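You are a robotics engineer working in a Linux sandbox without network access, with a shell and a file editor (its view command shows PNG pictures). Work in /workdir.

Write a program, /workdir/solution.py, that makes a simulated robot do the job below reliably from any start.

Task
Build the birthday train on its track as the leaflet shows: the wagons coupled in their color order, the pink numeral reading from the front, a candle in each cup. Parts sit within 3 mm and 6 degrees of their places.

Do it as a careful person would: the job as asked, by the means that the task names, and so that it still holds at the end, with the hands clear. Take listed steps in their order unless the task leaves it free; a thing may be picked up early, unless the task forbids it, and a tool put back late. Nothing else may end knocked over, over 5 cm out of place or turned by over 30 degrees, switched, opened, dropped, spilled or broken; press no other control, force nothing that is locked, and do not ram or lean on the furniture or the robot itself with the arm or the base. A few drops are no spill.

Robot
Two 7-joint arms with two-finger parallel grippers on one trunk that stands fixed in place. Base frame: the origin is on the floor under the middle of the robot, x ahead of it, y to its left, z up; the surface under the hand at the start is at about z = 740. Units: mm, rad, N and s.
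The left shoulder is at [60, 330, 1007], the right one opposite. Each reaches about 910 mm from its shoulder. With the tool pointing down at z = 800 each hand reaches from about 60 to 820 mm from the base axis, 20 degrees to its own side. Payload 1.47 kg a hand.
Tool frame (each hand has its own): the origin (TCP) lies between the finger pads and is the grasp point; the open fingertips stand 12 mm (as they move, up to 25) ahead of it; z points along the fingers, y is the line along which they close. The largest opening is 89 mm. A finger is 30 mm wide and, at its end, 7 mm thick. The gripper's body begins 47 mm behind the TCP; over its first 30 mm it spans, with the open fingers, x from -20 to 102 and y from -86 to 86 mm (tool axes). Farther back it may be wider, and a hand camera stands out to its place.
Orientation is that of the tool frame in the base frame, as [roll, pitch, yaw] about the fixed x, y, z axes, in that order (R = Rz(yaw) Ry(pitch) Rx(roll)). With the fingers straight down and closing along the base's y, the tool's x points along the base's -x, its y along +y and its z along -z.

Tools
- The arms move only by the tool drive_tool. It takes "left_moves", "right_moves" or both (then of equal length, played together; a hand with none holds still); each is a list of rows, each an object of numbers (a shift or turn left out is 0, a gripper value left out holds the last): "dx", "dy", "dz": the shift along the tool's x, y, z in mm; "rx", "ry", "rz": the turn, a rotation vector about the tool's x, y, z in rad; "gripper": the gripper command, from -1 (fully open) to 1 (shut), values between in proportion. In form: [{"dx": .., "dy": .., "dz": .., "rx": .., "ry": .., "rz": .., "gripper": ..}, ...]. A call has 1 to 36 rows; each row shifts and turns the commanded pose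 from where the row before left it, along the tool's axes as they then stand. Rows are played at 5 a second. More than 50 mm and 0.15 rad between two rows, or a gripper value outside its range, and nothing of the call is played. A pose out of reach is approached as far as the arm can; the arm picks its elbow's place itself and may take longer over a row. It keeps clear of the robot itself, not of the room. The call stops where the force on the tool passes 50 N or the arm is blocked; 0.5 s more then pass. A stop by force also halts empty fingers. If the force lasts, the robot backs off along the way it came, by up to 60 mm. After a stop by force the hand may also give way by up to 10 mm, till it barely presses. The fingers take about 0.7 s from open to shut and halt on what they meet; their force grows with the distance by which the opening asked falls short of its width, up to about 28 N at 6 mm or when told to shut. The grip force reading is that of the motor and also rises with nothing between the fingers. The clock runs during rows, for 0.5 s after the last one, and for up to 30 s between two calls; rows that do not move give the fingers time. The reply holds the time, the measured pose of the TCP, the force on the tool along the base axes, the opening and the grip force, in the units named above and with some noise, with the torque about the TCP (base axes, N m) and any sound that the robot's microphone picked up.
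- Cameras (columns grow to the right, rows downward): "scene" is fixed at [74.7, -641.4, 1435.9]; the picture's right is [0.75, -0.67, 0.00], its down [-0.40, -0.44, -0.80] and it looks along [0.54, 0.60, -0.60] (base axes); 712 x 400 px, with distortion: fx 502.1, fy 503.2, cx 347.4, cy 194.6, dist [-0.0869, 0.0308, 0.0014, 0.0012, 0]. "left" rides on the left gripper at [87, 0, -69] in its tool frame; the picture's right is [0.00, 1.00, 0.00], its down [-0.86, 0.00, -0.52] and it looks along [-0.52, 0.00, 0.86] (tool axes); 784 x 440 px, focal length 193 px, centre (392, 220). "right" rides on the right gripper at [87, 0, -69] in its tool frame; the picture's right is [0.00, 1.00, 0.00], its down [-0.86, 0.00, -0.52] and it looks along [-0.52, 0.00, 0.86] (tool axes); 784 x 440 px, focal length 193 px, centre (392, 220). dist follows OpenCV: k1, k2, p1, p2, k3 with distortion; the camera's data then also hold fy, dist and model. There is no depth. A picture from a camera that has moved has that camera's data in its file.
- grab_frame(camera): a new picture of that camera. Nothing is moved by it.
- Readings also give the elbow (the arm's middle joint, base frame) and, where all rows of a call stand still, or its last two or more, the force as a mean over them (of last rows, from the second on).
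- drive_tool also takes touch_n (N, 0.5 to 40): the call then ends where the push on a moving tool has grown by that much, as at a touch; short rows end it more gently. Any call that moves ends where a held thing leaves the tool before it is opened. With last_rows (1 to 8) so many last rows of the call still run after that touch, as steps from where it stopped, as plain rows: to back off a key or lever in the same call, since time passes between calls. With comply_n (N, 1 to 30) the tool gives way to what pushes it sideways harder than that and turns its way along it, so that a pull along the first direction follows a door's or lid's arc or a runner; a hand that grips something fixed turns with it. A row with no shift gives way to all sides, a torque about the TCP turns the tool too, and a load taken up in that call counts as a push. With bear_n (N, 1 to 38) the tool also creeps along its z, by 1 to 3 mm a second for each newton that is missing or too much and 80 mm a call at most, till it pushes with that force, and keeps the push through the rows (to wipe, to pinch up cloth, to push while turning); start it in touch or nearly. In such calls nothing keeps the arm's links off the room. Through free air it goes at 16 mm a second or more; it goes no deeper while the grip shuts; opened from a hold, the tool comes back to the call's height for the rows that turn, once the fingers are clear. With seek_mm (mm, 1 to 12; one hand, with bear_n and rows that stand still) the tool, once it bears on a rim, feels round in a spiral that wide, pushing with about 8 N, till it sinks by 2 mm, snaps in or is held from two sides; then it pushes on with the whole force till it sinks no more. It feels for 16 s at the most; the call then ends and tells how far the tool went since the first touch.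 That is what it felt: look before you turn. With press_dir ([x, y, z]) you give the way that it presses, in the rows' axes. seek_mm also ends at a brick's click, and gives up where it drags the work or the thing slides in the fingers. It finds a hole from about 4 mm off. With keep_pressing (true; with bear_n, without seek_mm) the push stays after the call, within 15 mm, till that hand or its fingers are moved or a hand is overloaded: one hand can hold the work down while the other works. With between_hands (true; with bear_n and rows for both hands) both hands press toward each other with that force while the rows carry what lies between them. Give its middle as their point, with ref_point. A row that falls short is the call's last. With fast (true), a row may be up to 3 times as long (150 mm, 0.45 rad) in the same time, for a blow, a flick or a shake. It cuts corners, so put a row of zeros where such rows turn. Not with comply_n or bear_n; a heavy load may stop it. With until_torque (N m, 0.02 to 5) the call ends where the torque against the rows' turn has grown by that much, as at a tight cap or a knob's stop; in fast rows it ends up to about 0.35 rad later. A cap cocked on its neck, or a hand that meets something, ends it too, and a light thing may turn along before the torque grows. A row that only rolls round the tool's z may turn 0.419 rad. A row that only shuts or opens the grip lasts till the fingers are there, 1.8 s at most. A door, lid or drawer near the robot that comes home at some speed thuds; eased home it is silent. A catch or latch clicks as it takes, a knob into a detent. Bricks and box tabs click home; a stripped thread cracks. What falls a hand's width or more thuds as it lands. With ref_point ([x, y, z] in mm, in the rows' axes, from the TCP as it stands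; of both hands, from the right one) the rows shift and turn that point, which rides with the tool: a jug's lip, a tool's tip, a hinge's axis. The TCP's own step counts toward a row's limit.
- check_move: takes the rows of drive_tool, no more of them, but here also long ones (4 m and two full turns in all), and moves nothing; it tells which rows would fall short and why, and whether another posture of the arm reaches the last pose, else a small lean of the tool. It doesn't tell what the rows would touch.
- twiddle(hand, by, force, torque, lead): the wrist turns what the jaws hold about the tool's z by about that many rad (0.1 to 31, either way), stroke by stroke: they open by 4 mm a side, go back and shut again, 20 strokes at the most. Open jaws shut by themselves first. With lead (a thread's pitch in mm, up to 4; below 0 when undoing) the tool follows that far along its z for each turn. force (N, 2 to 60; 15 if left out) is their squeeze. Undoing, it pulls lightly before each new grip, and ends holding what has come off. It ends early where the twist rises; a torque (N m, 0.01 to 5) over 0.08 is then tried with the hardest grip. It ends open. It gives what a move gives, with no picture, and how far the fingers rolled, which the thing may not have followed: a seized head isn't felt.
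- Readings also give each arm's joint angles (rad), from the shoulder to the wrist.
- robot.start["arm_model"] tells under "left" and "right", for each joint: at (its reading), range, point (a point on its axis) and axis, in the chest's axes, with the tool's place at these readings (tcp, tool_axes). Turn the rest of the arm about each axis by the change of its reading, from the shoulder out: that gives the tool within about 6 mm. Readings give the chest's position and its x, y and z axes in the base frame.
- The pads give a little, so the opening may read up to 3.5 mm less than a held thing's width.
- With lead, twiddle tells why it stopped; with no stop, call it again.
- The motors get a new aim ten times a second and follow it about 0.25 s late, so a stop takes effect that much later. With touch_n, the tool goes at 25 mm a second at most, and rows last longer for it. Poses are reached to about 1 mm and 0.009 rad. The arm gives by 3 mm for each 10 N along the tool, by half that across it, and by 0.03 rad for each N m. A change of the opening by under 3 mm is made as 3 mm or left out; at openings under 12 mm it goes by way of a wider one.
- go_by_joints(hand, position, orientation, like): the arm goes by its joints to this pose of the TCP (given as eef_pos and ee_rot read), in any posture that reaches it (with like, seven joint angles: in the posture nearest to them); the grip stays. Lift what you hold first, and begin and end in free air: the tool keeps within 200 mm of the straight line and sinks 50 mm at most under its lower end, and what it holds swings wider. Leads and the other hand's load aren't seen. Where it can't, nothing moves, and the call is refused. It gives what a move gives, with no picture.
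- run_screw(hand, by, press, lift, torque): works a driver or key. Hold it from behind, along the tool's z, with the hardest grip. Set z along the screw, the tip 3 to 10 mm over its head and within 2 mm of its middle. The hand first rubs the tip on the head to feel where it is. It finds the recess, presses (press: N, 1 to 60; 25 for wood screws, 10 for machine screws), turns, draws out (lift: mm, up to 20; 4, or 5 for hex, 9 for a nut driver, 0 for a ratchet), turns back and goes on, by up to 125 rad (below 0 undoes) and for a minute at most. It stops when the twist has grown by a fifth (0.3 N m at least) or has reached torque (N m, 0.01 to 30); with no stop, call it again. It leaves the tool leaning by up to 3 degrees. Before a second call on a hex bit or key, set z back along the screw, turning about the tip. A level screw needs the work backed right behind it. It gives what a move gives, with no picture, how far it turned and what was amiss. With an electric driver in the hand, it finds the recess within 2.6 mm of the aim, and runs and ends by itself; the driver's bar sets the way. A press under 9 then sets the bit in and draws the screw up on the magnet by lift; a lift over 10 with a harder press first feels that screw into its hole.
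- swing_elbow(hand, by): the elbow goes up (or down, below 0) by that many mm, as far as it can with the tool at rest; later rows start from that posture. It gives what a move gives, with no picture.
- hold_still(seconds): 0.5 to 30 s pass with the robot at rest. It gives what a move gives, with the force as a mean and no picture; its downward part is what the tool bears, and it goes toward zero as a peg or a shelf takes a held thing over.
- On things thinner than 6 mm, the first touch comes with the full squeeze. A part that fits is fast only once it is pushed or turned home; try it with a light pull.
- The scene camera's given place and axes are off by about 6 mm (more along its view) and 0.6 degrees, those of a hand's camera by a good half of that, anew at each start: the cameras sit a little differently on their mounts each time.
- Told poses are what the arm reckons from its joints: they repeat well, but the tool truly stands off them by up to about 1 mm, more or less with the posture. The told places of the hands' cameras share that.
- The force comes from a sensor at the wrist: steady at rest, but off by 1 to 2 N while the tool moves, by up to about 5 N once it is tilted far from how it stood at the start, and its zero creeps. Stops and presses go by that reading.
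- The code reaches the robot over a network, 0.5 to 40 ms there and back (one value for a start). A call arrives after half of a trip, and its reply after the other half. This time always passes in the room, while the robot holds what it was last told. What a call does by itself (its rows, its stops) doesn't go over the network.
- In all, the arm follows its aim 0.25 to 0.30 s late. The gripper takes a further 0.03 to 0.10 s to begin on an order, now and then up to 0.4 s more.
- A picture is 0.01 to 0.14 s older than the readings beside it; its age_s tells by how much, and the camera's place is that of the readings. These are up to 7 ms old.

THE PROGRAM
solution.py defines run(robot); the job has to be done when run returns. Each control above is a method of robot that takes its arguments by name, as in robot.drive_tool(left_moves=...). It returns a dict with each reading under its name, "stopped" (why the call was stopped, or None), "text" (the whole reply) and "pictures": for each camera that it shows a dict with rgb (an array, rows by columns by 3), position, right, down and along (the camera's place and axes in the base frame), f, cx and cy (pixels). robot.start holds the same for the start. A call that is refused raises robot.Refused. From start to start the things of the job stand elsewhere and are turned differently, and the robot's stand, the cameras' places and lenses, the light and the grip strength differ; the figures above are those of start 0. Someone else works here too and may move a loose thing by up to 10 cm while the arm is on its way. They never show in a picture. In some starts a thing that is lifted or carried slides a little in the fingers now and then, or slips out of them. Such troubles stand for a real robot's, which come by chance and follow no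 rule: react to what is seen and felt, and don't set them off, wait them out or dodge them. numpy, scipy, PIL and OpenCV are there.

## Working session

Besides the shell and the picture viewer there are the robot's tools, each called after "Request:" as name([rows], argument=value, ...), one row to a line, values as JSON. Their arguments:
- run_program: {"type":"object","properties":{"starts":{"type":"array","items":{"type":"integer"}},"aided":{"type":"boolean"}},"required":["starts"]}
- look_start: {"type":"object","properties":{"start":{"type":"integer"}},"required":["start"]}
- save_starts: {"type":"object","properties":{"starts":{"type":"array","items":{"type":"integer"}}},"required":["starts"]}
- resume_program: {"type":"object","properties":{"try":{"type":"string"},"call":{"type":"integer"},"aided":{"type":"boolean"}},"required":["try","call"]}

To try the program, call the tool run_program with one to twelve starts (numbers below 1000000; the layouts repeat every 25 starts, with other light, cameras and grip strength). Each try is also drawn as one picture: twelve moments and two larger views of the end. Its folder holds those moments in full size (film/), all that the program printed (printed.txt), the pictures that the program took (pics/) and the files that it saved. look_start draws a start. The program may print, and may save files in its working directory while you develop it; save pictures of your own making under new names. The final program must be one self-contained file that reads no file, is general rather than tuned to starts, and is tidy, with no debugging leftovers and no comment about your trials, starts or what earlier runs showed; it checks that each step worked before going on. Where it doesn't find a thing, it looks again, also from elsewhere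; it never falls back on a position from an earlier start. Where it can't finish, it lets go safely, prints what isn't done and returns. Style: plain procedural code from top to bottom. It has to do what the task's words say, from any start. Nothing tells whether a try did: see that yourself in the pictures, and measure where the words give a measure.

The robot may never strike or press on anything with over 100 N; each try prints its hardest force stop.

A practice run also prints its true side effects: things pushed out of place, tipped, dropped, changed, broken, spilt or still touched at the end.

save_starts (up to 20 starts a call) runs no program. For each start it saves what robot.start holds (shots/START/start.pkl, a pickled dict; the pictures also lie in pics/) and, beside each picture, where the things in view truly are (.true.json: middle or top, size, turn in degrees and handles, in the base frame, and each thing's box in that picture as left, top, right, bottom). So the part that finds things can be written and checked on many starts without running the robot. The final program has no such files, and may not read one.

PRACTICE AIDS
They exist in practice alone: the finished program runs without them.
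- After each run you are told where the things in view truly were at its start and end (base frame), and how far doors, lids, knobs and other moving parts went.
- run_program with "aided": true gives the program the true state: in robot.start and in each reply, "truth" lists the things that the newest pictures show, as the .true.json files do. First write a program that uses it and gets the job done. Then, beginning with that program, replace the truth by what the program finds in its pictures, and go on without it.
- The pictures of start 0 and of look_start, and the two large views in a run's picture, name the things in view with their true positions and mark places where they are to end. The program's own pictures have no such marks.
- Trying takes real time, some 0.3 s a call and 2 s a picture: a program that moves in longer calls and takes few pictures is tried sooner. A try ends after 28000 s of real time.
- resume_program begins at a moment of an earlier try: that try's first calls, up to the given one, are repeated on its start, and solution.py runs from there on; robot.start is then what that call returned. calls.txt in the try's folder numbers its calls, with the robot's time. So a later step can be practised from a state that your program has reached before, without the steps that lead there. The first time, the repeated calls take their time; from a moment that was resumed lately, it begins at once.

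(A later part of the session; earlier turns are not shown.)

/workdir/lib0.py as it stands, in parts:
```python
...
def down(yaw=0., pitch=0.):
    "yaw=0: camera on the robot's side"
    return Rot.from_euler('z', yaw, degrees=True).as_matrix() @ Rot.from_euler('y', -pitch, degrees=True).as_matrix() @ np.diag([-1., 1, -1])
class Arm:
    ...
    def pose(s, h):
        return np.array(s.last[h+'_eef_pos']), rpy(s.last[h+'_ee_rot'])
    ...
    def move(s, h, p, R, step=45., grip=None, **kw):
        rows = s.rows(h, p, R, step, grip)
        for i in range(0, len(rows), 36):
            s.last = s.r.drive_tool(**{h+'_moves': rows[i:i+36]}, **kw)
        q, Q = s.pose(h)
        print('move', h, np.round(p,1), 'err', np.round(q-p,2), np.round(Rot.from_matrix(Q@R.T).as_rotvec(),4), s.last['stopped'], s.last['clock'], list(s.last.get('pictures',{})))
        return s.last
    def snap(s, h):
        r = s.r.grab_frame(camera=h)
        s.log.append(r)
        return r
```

Request:
run_program(starts=[0], aided=true)

```text
start 0: the program ran to its end; ended at 9 s after 9 calls; force stops 0; side effects: none; picture: runs/004_start0/film.png
truly, at the start (base frame, mm): train track middle [528.0, 102.0, 768.0], turned -90.0 degrees; engine boiler middle [616.0, 468.0, 767.0], turned -146.0 degrees; smoke stack middle [481.0, 456.0, 755.0], turned -81.0 degrees; engine cab middle [387.0, 248.0, 763.0], turned -161.0 degrees; purple wagon middle [669.0, 193.0, 755.0], turned 96.0 degrees; blue wagon middle [751.0, 406.0, 755.0], turned -85.0 degrees; orange wagon middle [755.0, 257.0, 755.0], turned -88.0 degrees; number four middle [612.0, -371.0, 772.0], turned 24.0 degrees; candle cup middle [732.0, -25.0, 750.0], turned -101.0 degrees; birthday candle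 middle [753.0, -105.0, 781.0], turned -110.0 degrees; candle cup middle [671.0, -6.0, 750.0], turned -74.0 degrees; birthday candle middle [737.0, -153.0, 781.0], turned -110.0 degrees; candle cup middle [609.0, -206.0, 750.0], turned -95.0 degrees; birthday candle middle [720.0, -200.0, 781.0], turned -110.0 degrees; candle cup middle [547.0, -270.0, 750.0], turned -71.0 degrees; birthday candle middle [703.0, -247.0, 781.0], turned -110.0 degrees
truly, at the end (base frame, mm): train track middle [528.0, 102.0, 768.0], turned -90.0 degrees; engine boiler middle [616.0, 468.0, 767.0], turned -146.0 degrees; smoke stack middle [481.0, 456.0, 755.0], turned -81.0 degrees; engine cab middle [387.0, 248.0, 763.0], turned -161.0 degrees; purple wagon middle [669.0, 193.0, 755.0], turned 96.0 degrees; blue wagon middle [751.0, 406.0, 755.0], turned -85.0 degrees; orange wagon middle [755.0, 257.0, 755.0], turned -88.0 degrees; number four middle [612.0, -371.0, 772.0], turned 24.0 degrees; birthday candle middle [753.0, -105.0, 781.0], turned -110.0 degrees; candle cup middle [671.0, -6.0, 750.0], turned -74.0 degrees; birthday candle middle [737.0, -153.0, 781.0], turned -110.0 degrees; candle cup middle [609.0, -206.0, 750.0], turned -95.0 degrees; birthday candle middle [720.0, -200.0, 781.0], turned -110.0 degrees; candle cup middle [547.0, -270.0, 750.0], turned -71.0 degrees; birthday candle middle [703.0, -247.0, 781.0], turned -110.0 degrees; train leaflet middle [904.0, 100.0, 873.0], turned -90.0 degrees
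/workdir/runs/004_start0
move right [ 400 -300 1060] err [0.3 0.9 0.1] [ 0.0016 -0.004  -0.0016] None 2.4 []
clock: 2.4
left_eef_pos: [488.6, 215.5, 1000.4]
left_ee_rot: [-3.141, 0.0, -3.142]
left_force: [0.1, 0.1, 0.0]
left_torque: [-0.01, 0.02, 0.0]
left_finger_gap: 88.8
left_grasp_force: 0.1
left_joint angles: [1.775, -0.552, -1.269, 2.032, -0.541, 1.33, -2.443]
left_elbow: [137.0, 457.2, 1265.0]
right_eef_pos: [400.3, -299.1, 1060.1]
right_ee_rot: [3.14, 0.004, 3.14]
right_force: [0.0, 0.0, 0.3]
right_torque: [0.01, -0.01, 0.01]
right_finger_gap: 88.8
right_grasp_force: 0.1
right_joint angles: [0.674, -0.534, -0.449, 2.215, -0.223, 1.417, -2.826]
right_elbow: [-10.9, -414.9, 1283.0]
right joints allow a turn about the tool's z of: [6.283, -1.396]
chest position: [-0.0, 0.2, 1007.1]
chest axes: [[1.0, 0.0, 0.0], [0.0, 1.0, 0.0], [0.0, 0.0, 1.0]]
dict_keys(['stopped', 'text', 'taken', 'truth', 'pictures'])
taken
move left [ 650   70 1000] err [ 0.3 -0.2  0.1] [ 0.0034 -0.0009 -0.0004] None 4.1 []
move left [720  70 930] err [-0.3  0.2  0.7] [-0.0015 -0.0019  0.001 ] None 6.1 []
move left [740  70 960] err [ 0.2  0.4 -0.8] [-0.0023  0.0052  0.0016] None 8.5 []
```

```bash
cd /workdir; ls -R runs/004_start0; cat runs/004_start0/calls.txt
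```

```text
runs/004_start0:
calls.txt
film
film.png
log.pkl
pics
printed.txt
solution.py

runs/004_start0/film:
00_0s.png
01_0s.png
02_2s.png
03_2s.png
04_2s.png
05_8s.png
06_8s.png
07_9s.png
08_9s.png
09_9s.png
10_9s.png
11_9s.png

runs/004_start0/pics:
000_left.json
000_left.png
000_right.json
000_right.png
000_scene.json
000_scene.png
002_scene.json
002_scene.png
004_left.json
004_left.png
006_left.json
006_left.png
009_left.json
009_left.png
010_scene.json
010_scene.png
1 2.4 s drive_tool
2 2.4 s grab_frame
3 4.1 s drive_tool
4 4.1 s grab_frame
5 6.1 s drive_tool
6 6.1 s grab_frame
7 8.5 s drive_tool
8 8.5 s grab_frame
9 8.5 s grab_frame
```

View /workdir/runs/004_start0/film.png

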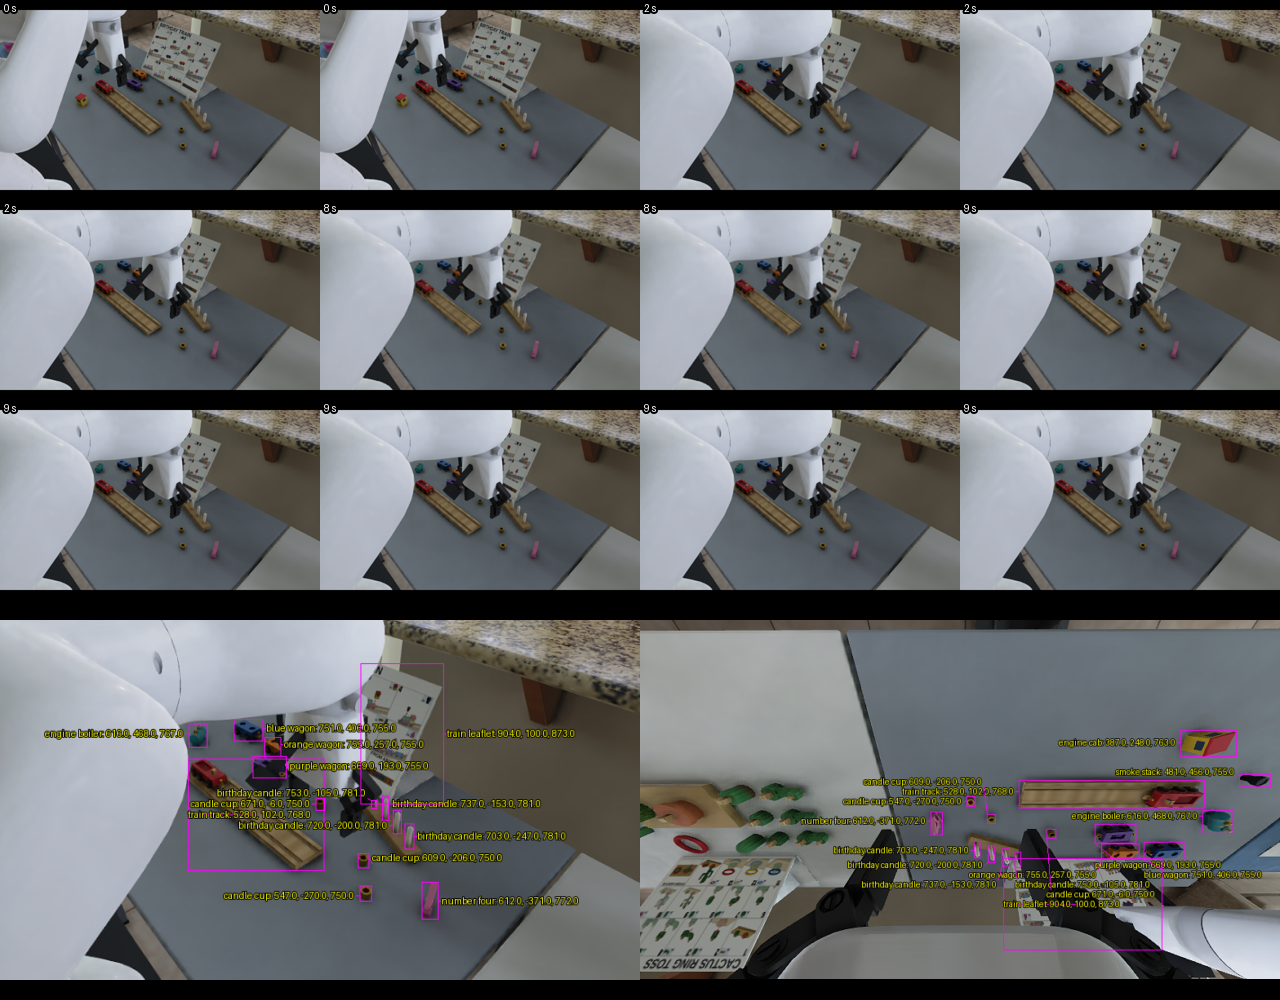

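```bash
cd /workdir; python3 -c "
import cv2,numpy as np, pickle
for n in ['006','009']:
    im=cv2.imread(f'runs/004_start0/pics/{n}_left.png')[::-1,::-1]
    cv2.imwrite(f'view/a{n}.png',cv2.resize(im,None,fx=2.4,fy=2.4,interpolation=cv2.INTER_CUBIC))
L=pickle.load(open('runs/004_start0/log.pkl','rb'))
print(L[-2]['truth'])
print(L[-2]['taken'])
"
```

```text
[{'name': 'train track', 'centre': [528.0, 102.0, 768.0], 'size': [460.0, 80.0, 56.0], 'yaw': -90.0, 'tilt': 0, 'foot_top_z': [740.0, 796.0]}, {'name': 'engine boiler', 'centre': [616.0, 468.0, 767.0], 'size': [62.0, 32.0, 54.0], 'yaw': -146.0, 'tilt': 0, 'foot_top_z': [740.0, 793.0]}, {'name': 'smoke stack', 'centre': [481.0, 456.0, 755.0], 'size': [25.0, 25.0, 31.0], 'yaw': -81.0, 'tilt': 0, 'foot_top_z': [740.0, 771.0]}, {'name': 'engine cab', 'centre': [387.0, 248.0, 763.0], 'size': [40.0, 40.0, 47.0], 'yaw': -161.0, 'tilt': 0, 'foot_top_z': [740.0, 787.0]}, {'name': 'purple wagon', 'centre': [669.0, 193.0, 755.0], 'size': [118.0, 53.0, 30.0], 'yaw': 96.0, 'tilt': 0, 'foot_top_z': [740.0, 770.0]}, {'name': 'blue wagon', 'centre': [751.0, 406.0, 755.0], 'size': [118.0, 53.0, 30.0], 'yaw': -85.0, 'tilt': 0, 'foot_top_z': [740.0, 770.0]}, {'name': 'orange wagon', 'centre': [755.0, 257.0, 755.0], 'size': [118.0, 53.0, 30.0], 'yaw': -88.0, 'tilt': 0, 'foot_top_z': [740.0, 770.0]}, {'name': 'number four', 'centre': [612.0, -371.0, 772.0], 'size': [40.0, 16.0, 64.0], 'yaw': 24.0, 'tilt': 0, 'foot_top_z': [740.0, 804.0]}, {'name': 'candle cup', 'centre': [732.0, -25.0, 750.0], 'size': [22.0, 22.0, 20.0], 'yaw': -101.0, 'tilt': 0, 'foot_top_z': [740.0, 760.0]}, {'name': 'birthday candle', 'centre': [753.0, -105.0, 781.0], 'size': [12.0, 12.0, 70.0], 'yaw': -110.0, 'tilt': 0, 'foot_top_z': [746.0, 816.0]}, {'name': 'candle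 cup', 'centre': [671.0, -6.0, 750.0], 'size': [22.0, 22.0, 20.0], 'yaw': -74.0, 'tilt': 0, 'foot_top_z': [740.0, 760.0]}, {'name': 'birthday candle', 'centre': [737.0, -153.0, 781.0], 'size': [12.0, 12.0, 70.0], 'yaw': -110.0, 'tilt': 0, 'foot_top_z': [746.0, 816.0]}, {'name': 'candle cup', 'centre': [609.0, -206.0, 750.0], 'size': [22.0, 22.0, 20.0], 'yaw': -95.0, 'tilt': 0, 'foot_top_z': [740.0, 760.0]}, {'name': 'birthday candle', 'centre': [720.0, -200.0, 781.0], 'size': [12.0, 12.0, 70.0], 'yaw': -110.0, 'tilt': 0, 'foot_top_z': [746.0, 816.0]}, {'name': 'candle cup', 'centre': [547.0, -270.0, 750.0], 'size': [22.0, 22.0, 20.0], 'yaw': -71.0, 'tilt': 0, 'foot_top_z': [740.0, 760.0]}, {'name': 'birthday candle', 'centre': [703.0, -247.0, 781.0], 'size': [12.0, 12.0, 70.0], 'yaw': -110.0, 'tilt': 0, 'foot_top_z': [746.0, 816.0]}]
```

View /workdir/view/a009.png

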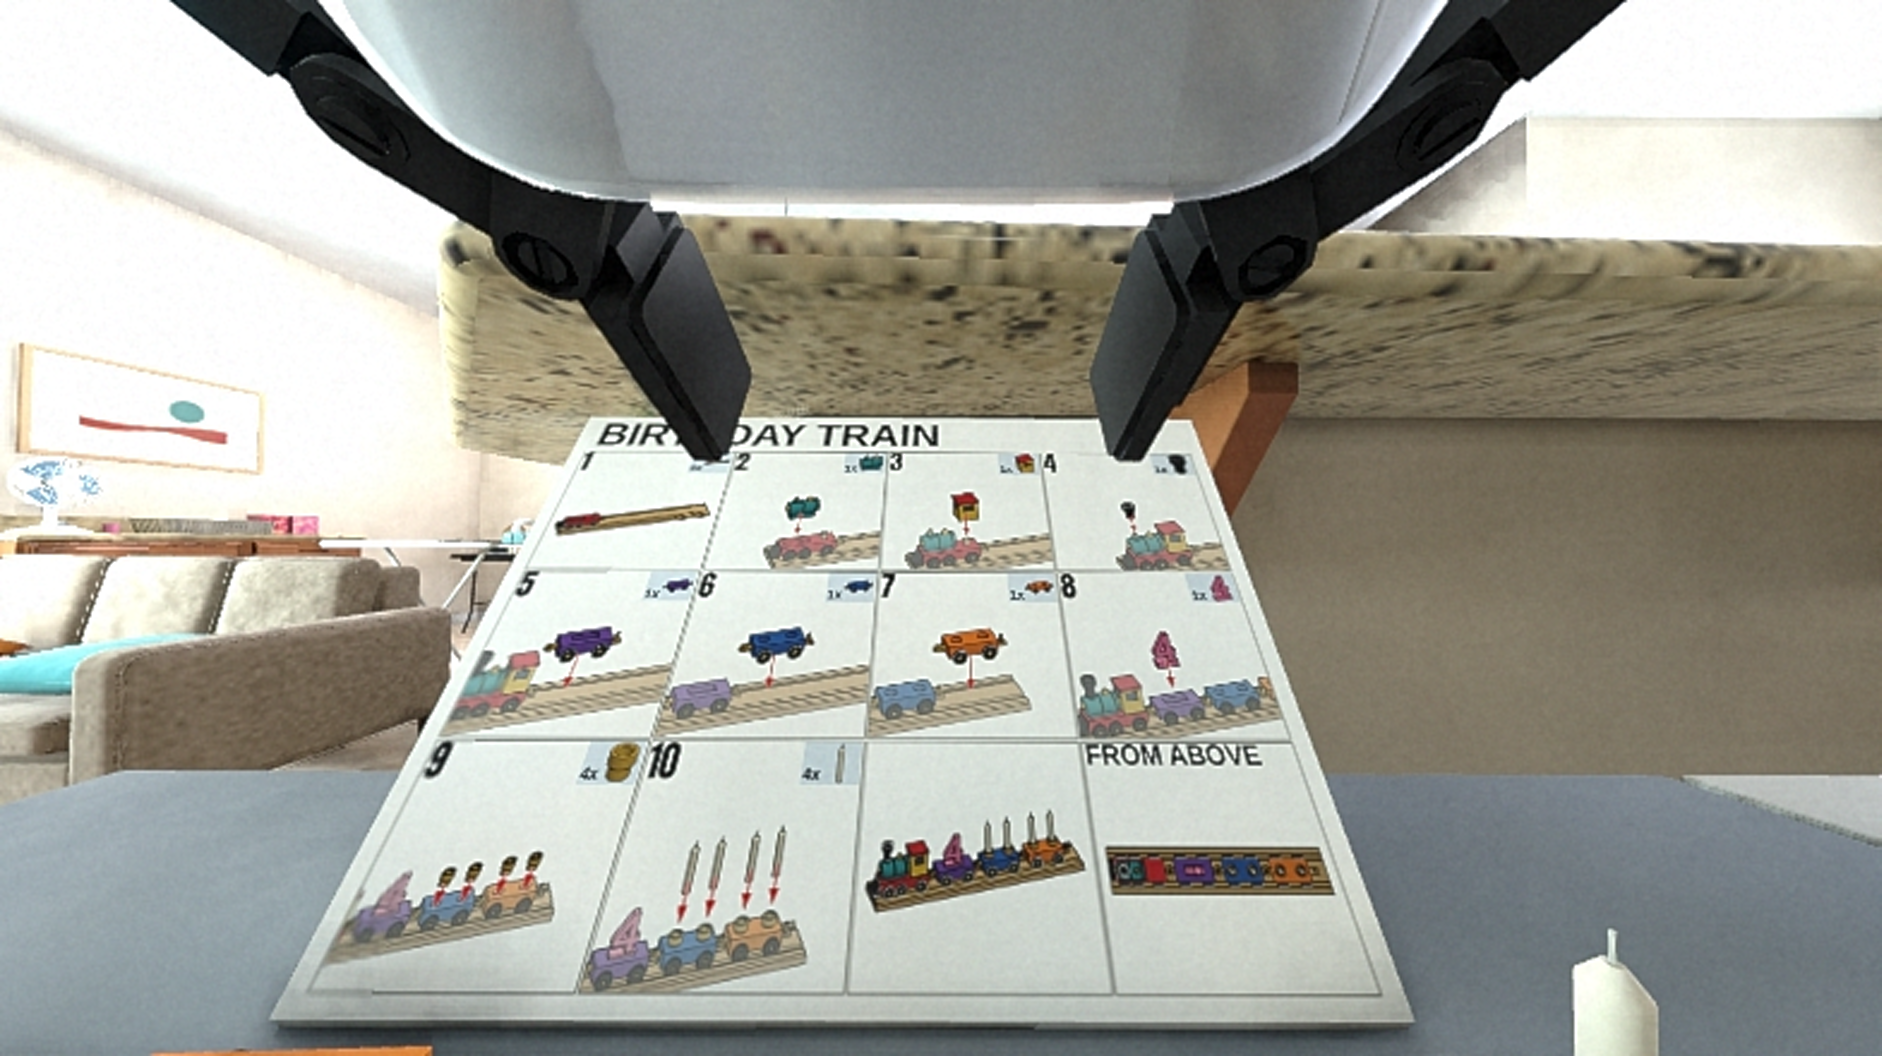

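```bash
cd /workdir; cat >> lib0.py <<'EOF'
CAM = np.array([87., 0, -69]); 
def cam_at(c, R):
    "TCP position for the camera at c"
    return np.array(c, float) - R @ CAM
EOF
cat > solution.py <<'EOF'
import sys, os
sys.path.insert(0, '/workdir')
from lib0 import *
def run(robot):
    a = Arm(robot)
    a.move('right', [400,-300,1060], down())
    a.move('left', [650,100,1000], down(0,20))
    for y,z in [(190,930),(100,930),(10,930)]:
        a.move('left', [790,y,z+40], down(0,50)); a.snap('left')
    for y,z in [(10,880),(100,880),(190,880)]:
        a.move('left', [780,y,z+10], down(0,45)); a.snap('left')
    a.move('left', [650,190,950], down(0,0))
    for c in [(669,193,870),(620,193,850),(740,257,870),(700,406,850),(745,406,860),(616,468,880),(560,468,860),(481,456,860),(430,456,850),(387,248,870),(320,248,850),(528,270,880),(470,270,860),(470,200,860),(528,200,870),(528,340,870),(528,-100,870)]:
        R = down()
        p = cam_at(c,R); 
        q,_ = a.pose('left')
        a.move('left', [q[0],q[1],850], R)
        a.move('left', [p[0],p[1],850], R)
        p[2]=max(p[2],815)
        a.move('left', p, R); a.snap('left')
    pickle.dump(a.log, open('log.pkl','wb'))
EOF
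```

```text
(no output)
```

Request:
run_program(starts=[0])

```text
start 0: the program ran to its end; ended at 71 s after 83 calls; force stops 0; side effects: none; picture: runs/005_start0/film.png
truly, at the start (base frame, mm): train track middle [528.0, 102.0, 768.0], turned -90.0 degrees; engine boiler middle [616.0, 468.0, 767.0], turned -146.0 degrees; smoke stack middle [481.0, 456.0, 755.0], turned -81.0 degrees; engine cab middle [387.0, 248.0, 763.0], turned -161.0 degrees; purple wagon middle [669.0, 193.0, 755.0], turned 96.0 degrees; blue wagon middle [751.0, 406.0, 755.0], turned -85.0 degrees; orange wagon middle [755.0, 257.0, 755.0], turned -88.0 degrees; number four middle [612.0, -371.0, 772.0], turned 24.0 degrees; candle cup middle [732.0, -25.0, 750.0], turned -101.0 degrees; birthday candle middle [753.0, -105.0, 781.0], turned -110.0 degrees; candle cup middle [671.0, -6.0, 750.0], turned -74.0 degrees; birthday candle middle [737.0, -153.0, 781.0], turned -110.0 degrees; candle cup middle [609.0, -206.0, 750.0], turned -95.0 degrees; birthday candle middle [720.0, -200.0, 781.0], turned -110.0 degrees; candle cup middle [547.0, -270.0, 750.0], turned -71.0 degrees; birthday candle middle [703.0, -247.0, 781.0], turned -110.0 degrees
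truly, at the end (base frame, mm): train track middle [528.0, 102.0, 768.0], turned -90.0 degrees; engine boiler middle [616.0, 468.0, 767.0], turned -146.0 degrees; smoke stack middle [481.0, 456.0, 755.0], turned -81.0 degrees; engine cab middle [387.0, 248.0, 763.0], turned -161.0 degrees; purple wagon middle [669.0, 193.0, 755.0], turned 96.0 degrees; blue wagon middle [751.0, 406.0, 755.0], turned -85.0 degrees; orange wagon middle [755.0, 257.0, 755.0], turned -88.0 degrees; number four middle [612.0, -371.0, 772.0], turned 24.0 degrees; candle cup middle [732.0, -25.0, 750.0], turned -101.0 degrees; birthday candle middle [753.0, -105.0, 781.0], turned -110.0 degrees; candle cup middle [671.0, -6.0, 750.0], turned -74.0 degrees; birthday candle middle [737.0, -153.0, 781.0], turned -110.0 degrees; candle cup middle [609.0, -206.0, 750.0], turned -95.0 degrees; birthday candle middle [720.0, -200.0, 781.0], turned -110.0 degrees; candle cup middle [547.0, -270.0, 750.0], turned -71.0 degrees; birthday candle middle [703.0, -247.0, 781.0], turned -110.0 degrees
4  0.3  0.2] [ 0.0016  0.003  -0.0056] None 39.5 []
move left [568. 456. 815.] err [0.8 0.1 0.3] [-0.0036 -0.      0.0056] None 40.4 []
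move left [568.8 456.1 850. ] err [-0.4 -0.1 -0.1] [-0.0036 -0.002  -0.0036] None 42.0 []
move left [517. 456. 850.] err [-0.4  0.5 -0.3] [ 0.0036  0.002  -0.0036] None 42.9 []
move left [517. 456. 815.] err [ 0.5 -0.9 -0.1] [ 0.0036  0.004  -0.0016] None 43.8 []
move left [517.5 455.1 850. ] err [-0.8  0.9  0.2] [-0.0016 -0.004   0.0076] None 44.6 []
move left [474. 248. 850.] err [-0.1 -0.2  0. ] [-0.0006 -0.002  -0.0006] None 46.1 []
move left [474. 248. 815.] err [-0.3 -0.1 -0.2] [-0.0006  0.003  -0.0016] None 46.9 []
move left [473.7 247.9 850. ] err [0.7 0.8 0.1] [-0.0006  0.002   0.0006] None 47.7 []
move left [407. 248. 850.] err [-0.2 -0.4 -0.2] [ 0.0006 -0.003  -0.0016] None 49.4 []
move left [407. 248. 815.] err [0.1 0.1 0.7] [ 0.0016 -0.002  -0.0016] None 50.4 []
move left [407.1 248.1 850. ] err [ 0.  -0.2 -0.1] [-0.0016  0.     -0.0016] None 51.1 []
move left [615. 270. 850.] err [-0.4  1.2 -1. ] [0.0016 0.003  0.0066] None 53.5 []
move left [615. 270. 815.] err [ 0.  -0.8  0.2] [ 0.0016  0.004  -0.0016] None 54.3 []
move left [615.  269.2 850. ] err [-0.1  0.1 -0.1] [-0.0036 -0.004  -0.0016] None 55.9 []
move left [557. 270. 850.] err [-0.4  0.5 -0.4] [ 0.0036 -0.002  -0.0016] None 57.0 []
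move left [557. 270. 815.] err [-0.1  0.3  0. ] [-0.0036  0.003  -0.0016] None 57.9 []
move left [556.9 270.3 850. ] err [ 0.4 -0.6 -0.2] [ 0.0036 -0.002   0.0056] None 58.8 []
move left [557. 200. 850.] err [ 0.  -0.1  0.5] [ 0.0056 -0.     -0.0004] None 59.9 []
move left [557. 200. 815.] err [-0.2 -0.5  0.1] [-0.0086 -0.002  -0.0016] None 60.7 []
move left [556.8 199.5 850. ] err [0.  0.2 0.4] [ 0.0006  0.004  -0.0016] None 61.6 []
move left [615. 200. 850.] err [-0.5  0.2 -1.1] [-0.0004  0.     -0.0036] None 62.6 []
move left [615. 200. 815.] err [ 0.  -0.3  1. ] [ 0.0004 -0.003   0.0056] None 63.4 []
move left [615.  199.7 850. ] err [ 0.5  1.  -0.5] [ 0.0016 -0.     -0.0016] None 64.1 []
move left [615. 340. 850.] err [-0.2 -1.   0.4] [-0.0016  0.     -0.0036] None 65.5 []
move left [615. 340. 815.] err [ 0.1  0.3 -0.5] [0.0036 0.     0.0056] None 67.1 []
move left [615.1 340.3 850. ] err [1.1 0.  0.7] [-0.0036  0.002  -0.0016] None 68.0 []
move left [ 615. -100.  850.] err [ 0.  68.7  0. ] [-0.0016 -0.002   0.0016] None 70.5 []
move left [ 615. -100.  815.] err [-0.1 68.4 34.5] [-0.0016 -0.004   0.0016] None 71.3 []
```

```bash
cd /workdir; ls runs/005_start0/pics/*.png | wc -l; cat > vt.py <<'EOF'
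import cv2, numpy as np, pickle
def tile(ims, n, name):
    h=max(i.shape[0] for i in ims); w=max(i.shape[1] for i in ims)
    ims=[cv2.copyMakeBorder(i,0,h-i.shape[0],0,w-i.shape[1],cv2.BORDER_CONSTANT) for i in ims]
    while len(ims)%n: ims.append(ims[0]*0)
    cv2.imwrite(name,np.vstack([np.hstack(ims[i:i+n]) for i in range(0,len(ims),n)]))
def bgr(p): return np.ascontiguousarray(p['rgb'][:,:,::-1])
def proj(p, X):
    d=np.asarray(X,float)-p['position']
    z=d@p['along']
    return np.stack([p['cx']+p['f']*(d@p['right'])/z, p['cy']+p['f']*(d@p['down'])/z],-1)
def ortho(p, o, u, v, w, h, s):
    "plane view centred on o; u to the right, v up; w,h in mm; s px/mm"
    a,b=np.meshgrid((np.arange(int(w*s))+.5)/s-w/2, h/2-(np.arange(int(h*s))+.5)/s)
    X=np.array(o,float)+a[...,None]*np.array(u,float)+b[...,None]*np.array(v,float)
    q=proj(p,X).astype(np.float32)-0.5
    return cv2.remap(bgr(p),q[...,0],q[...,1],cv2.INTER_CUBIC)
def crop(p, X, w, h, s, flip=True):
    c=proj(p,X)
    M=np.array([[s,0,w*s/2-s*c[0]],[0,s,h*s/2-s*c[1]]])
    im=cv2.warpAffine(bgr(p),M,(int(w*s),int(h*s)),flags=cv2.INTER_CUBIC)
    return im[::-1,::-1].copy() if flip else im
def load(path): return [list(r['pictures'].values())[0] for r in pickle.load(open(path,'rb'))]
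EOF
python3 -c "
from vt import *
P=load('runs/005_start0/log.pkl')
print(len(P))
tile([cv2.resize(bgr(p)[::-1,::-1][140:440,130:650],None,fx=1.9,fy=1.9,interpolation=cv2.INTER_CUBIC) for p in [P[0],P[2],P[5],P[3]]],2,'view/a.png')
"
```

```text
26
23
```

View /workdir/view/a.png

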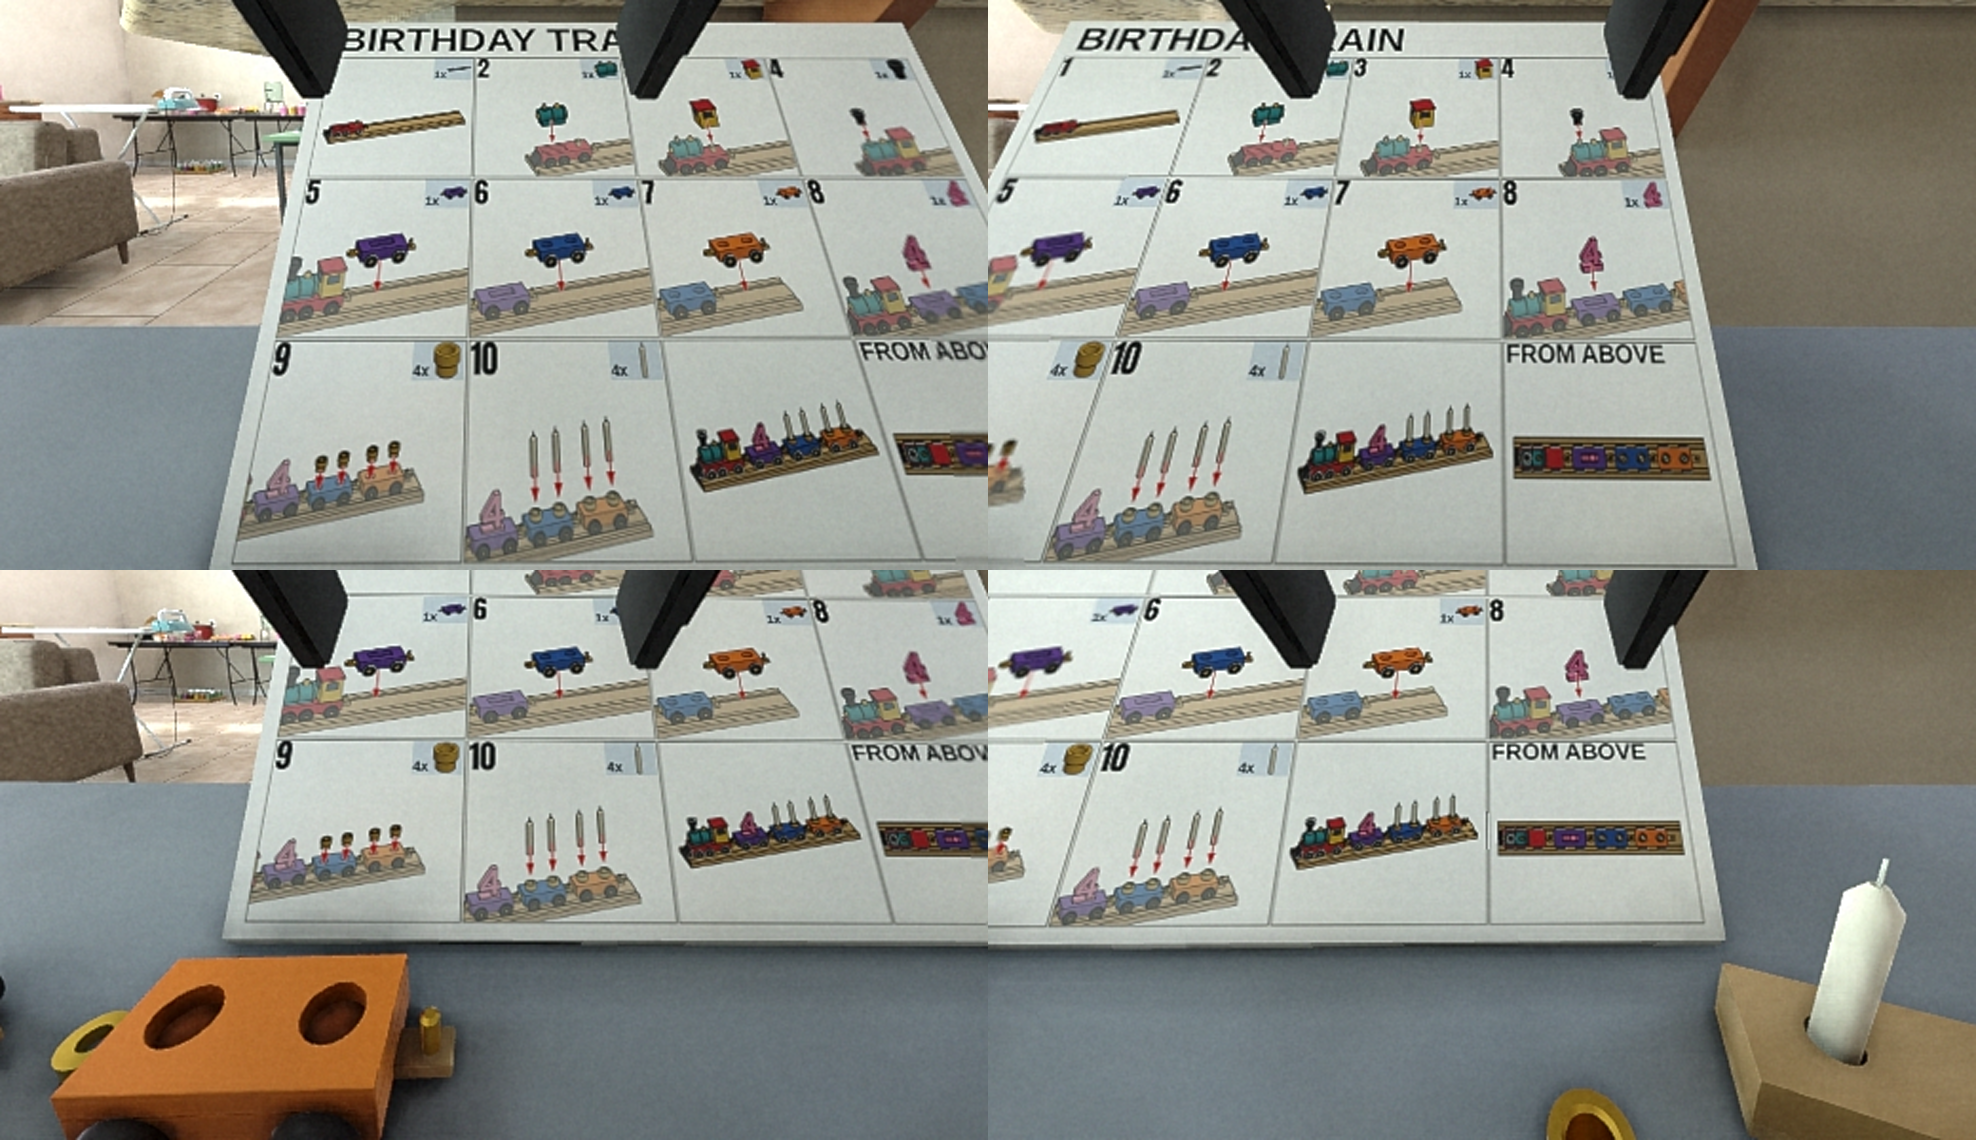

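```bash
cd /workdir; python3 -c "
from vt import *
P=load('runs/005_start0/log.pkl')
X=[(669,193,755),(669,193,755),(755,257,755),(751,406,755),(751,406,755),(616,468,767),(616,468,767),(481,456,755),(481,456,755),(387,248,763),(387,248,763),(528,270,770)]
tile([crop(p,x,260,180,2.5) for p,x in zip(P[6:],X)],3,'view/a.png')
tile([crop(p,x,330,200,3) for p,x in zip(P[17:],[(528,270,770),(528,260,770),(528,240,770),(528,240,770),(528,290,770),(528,-90,750)])],2,'view/b.png')
"
```

```text
(no output)
```

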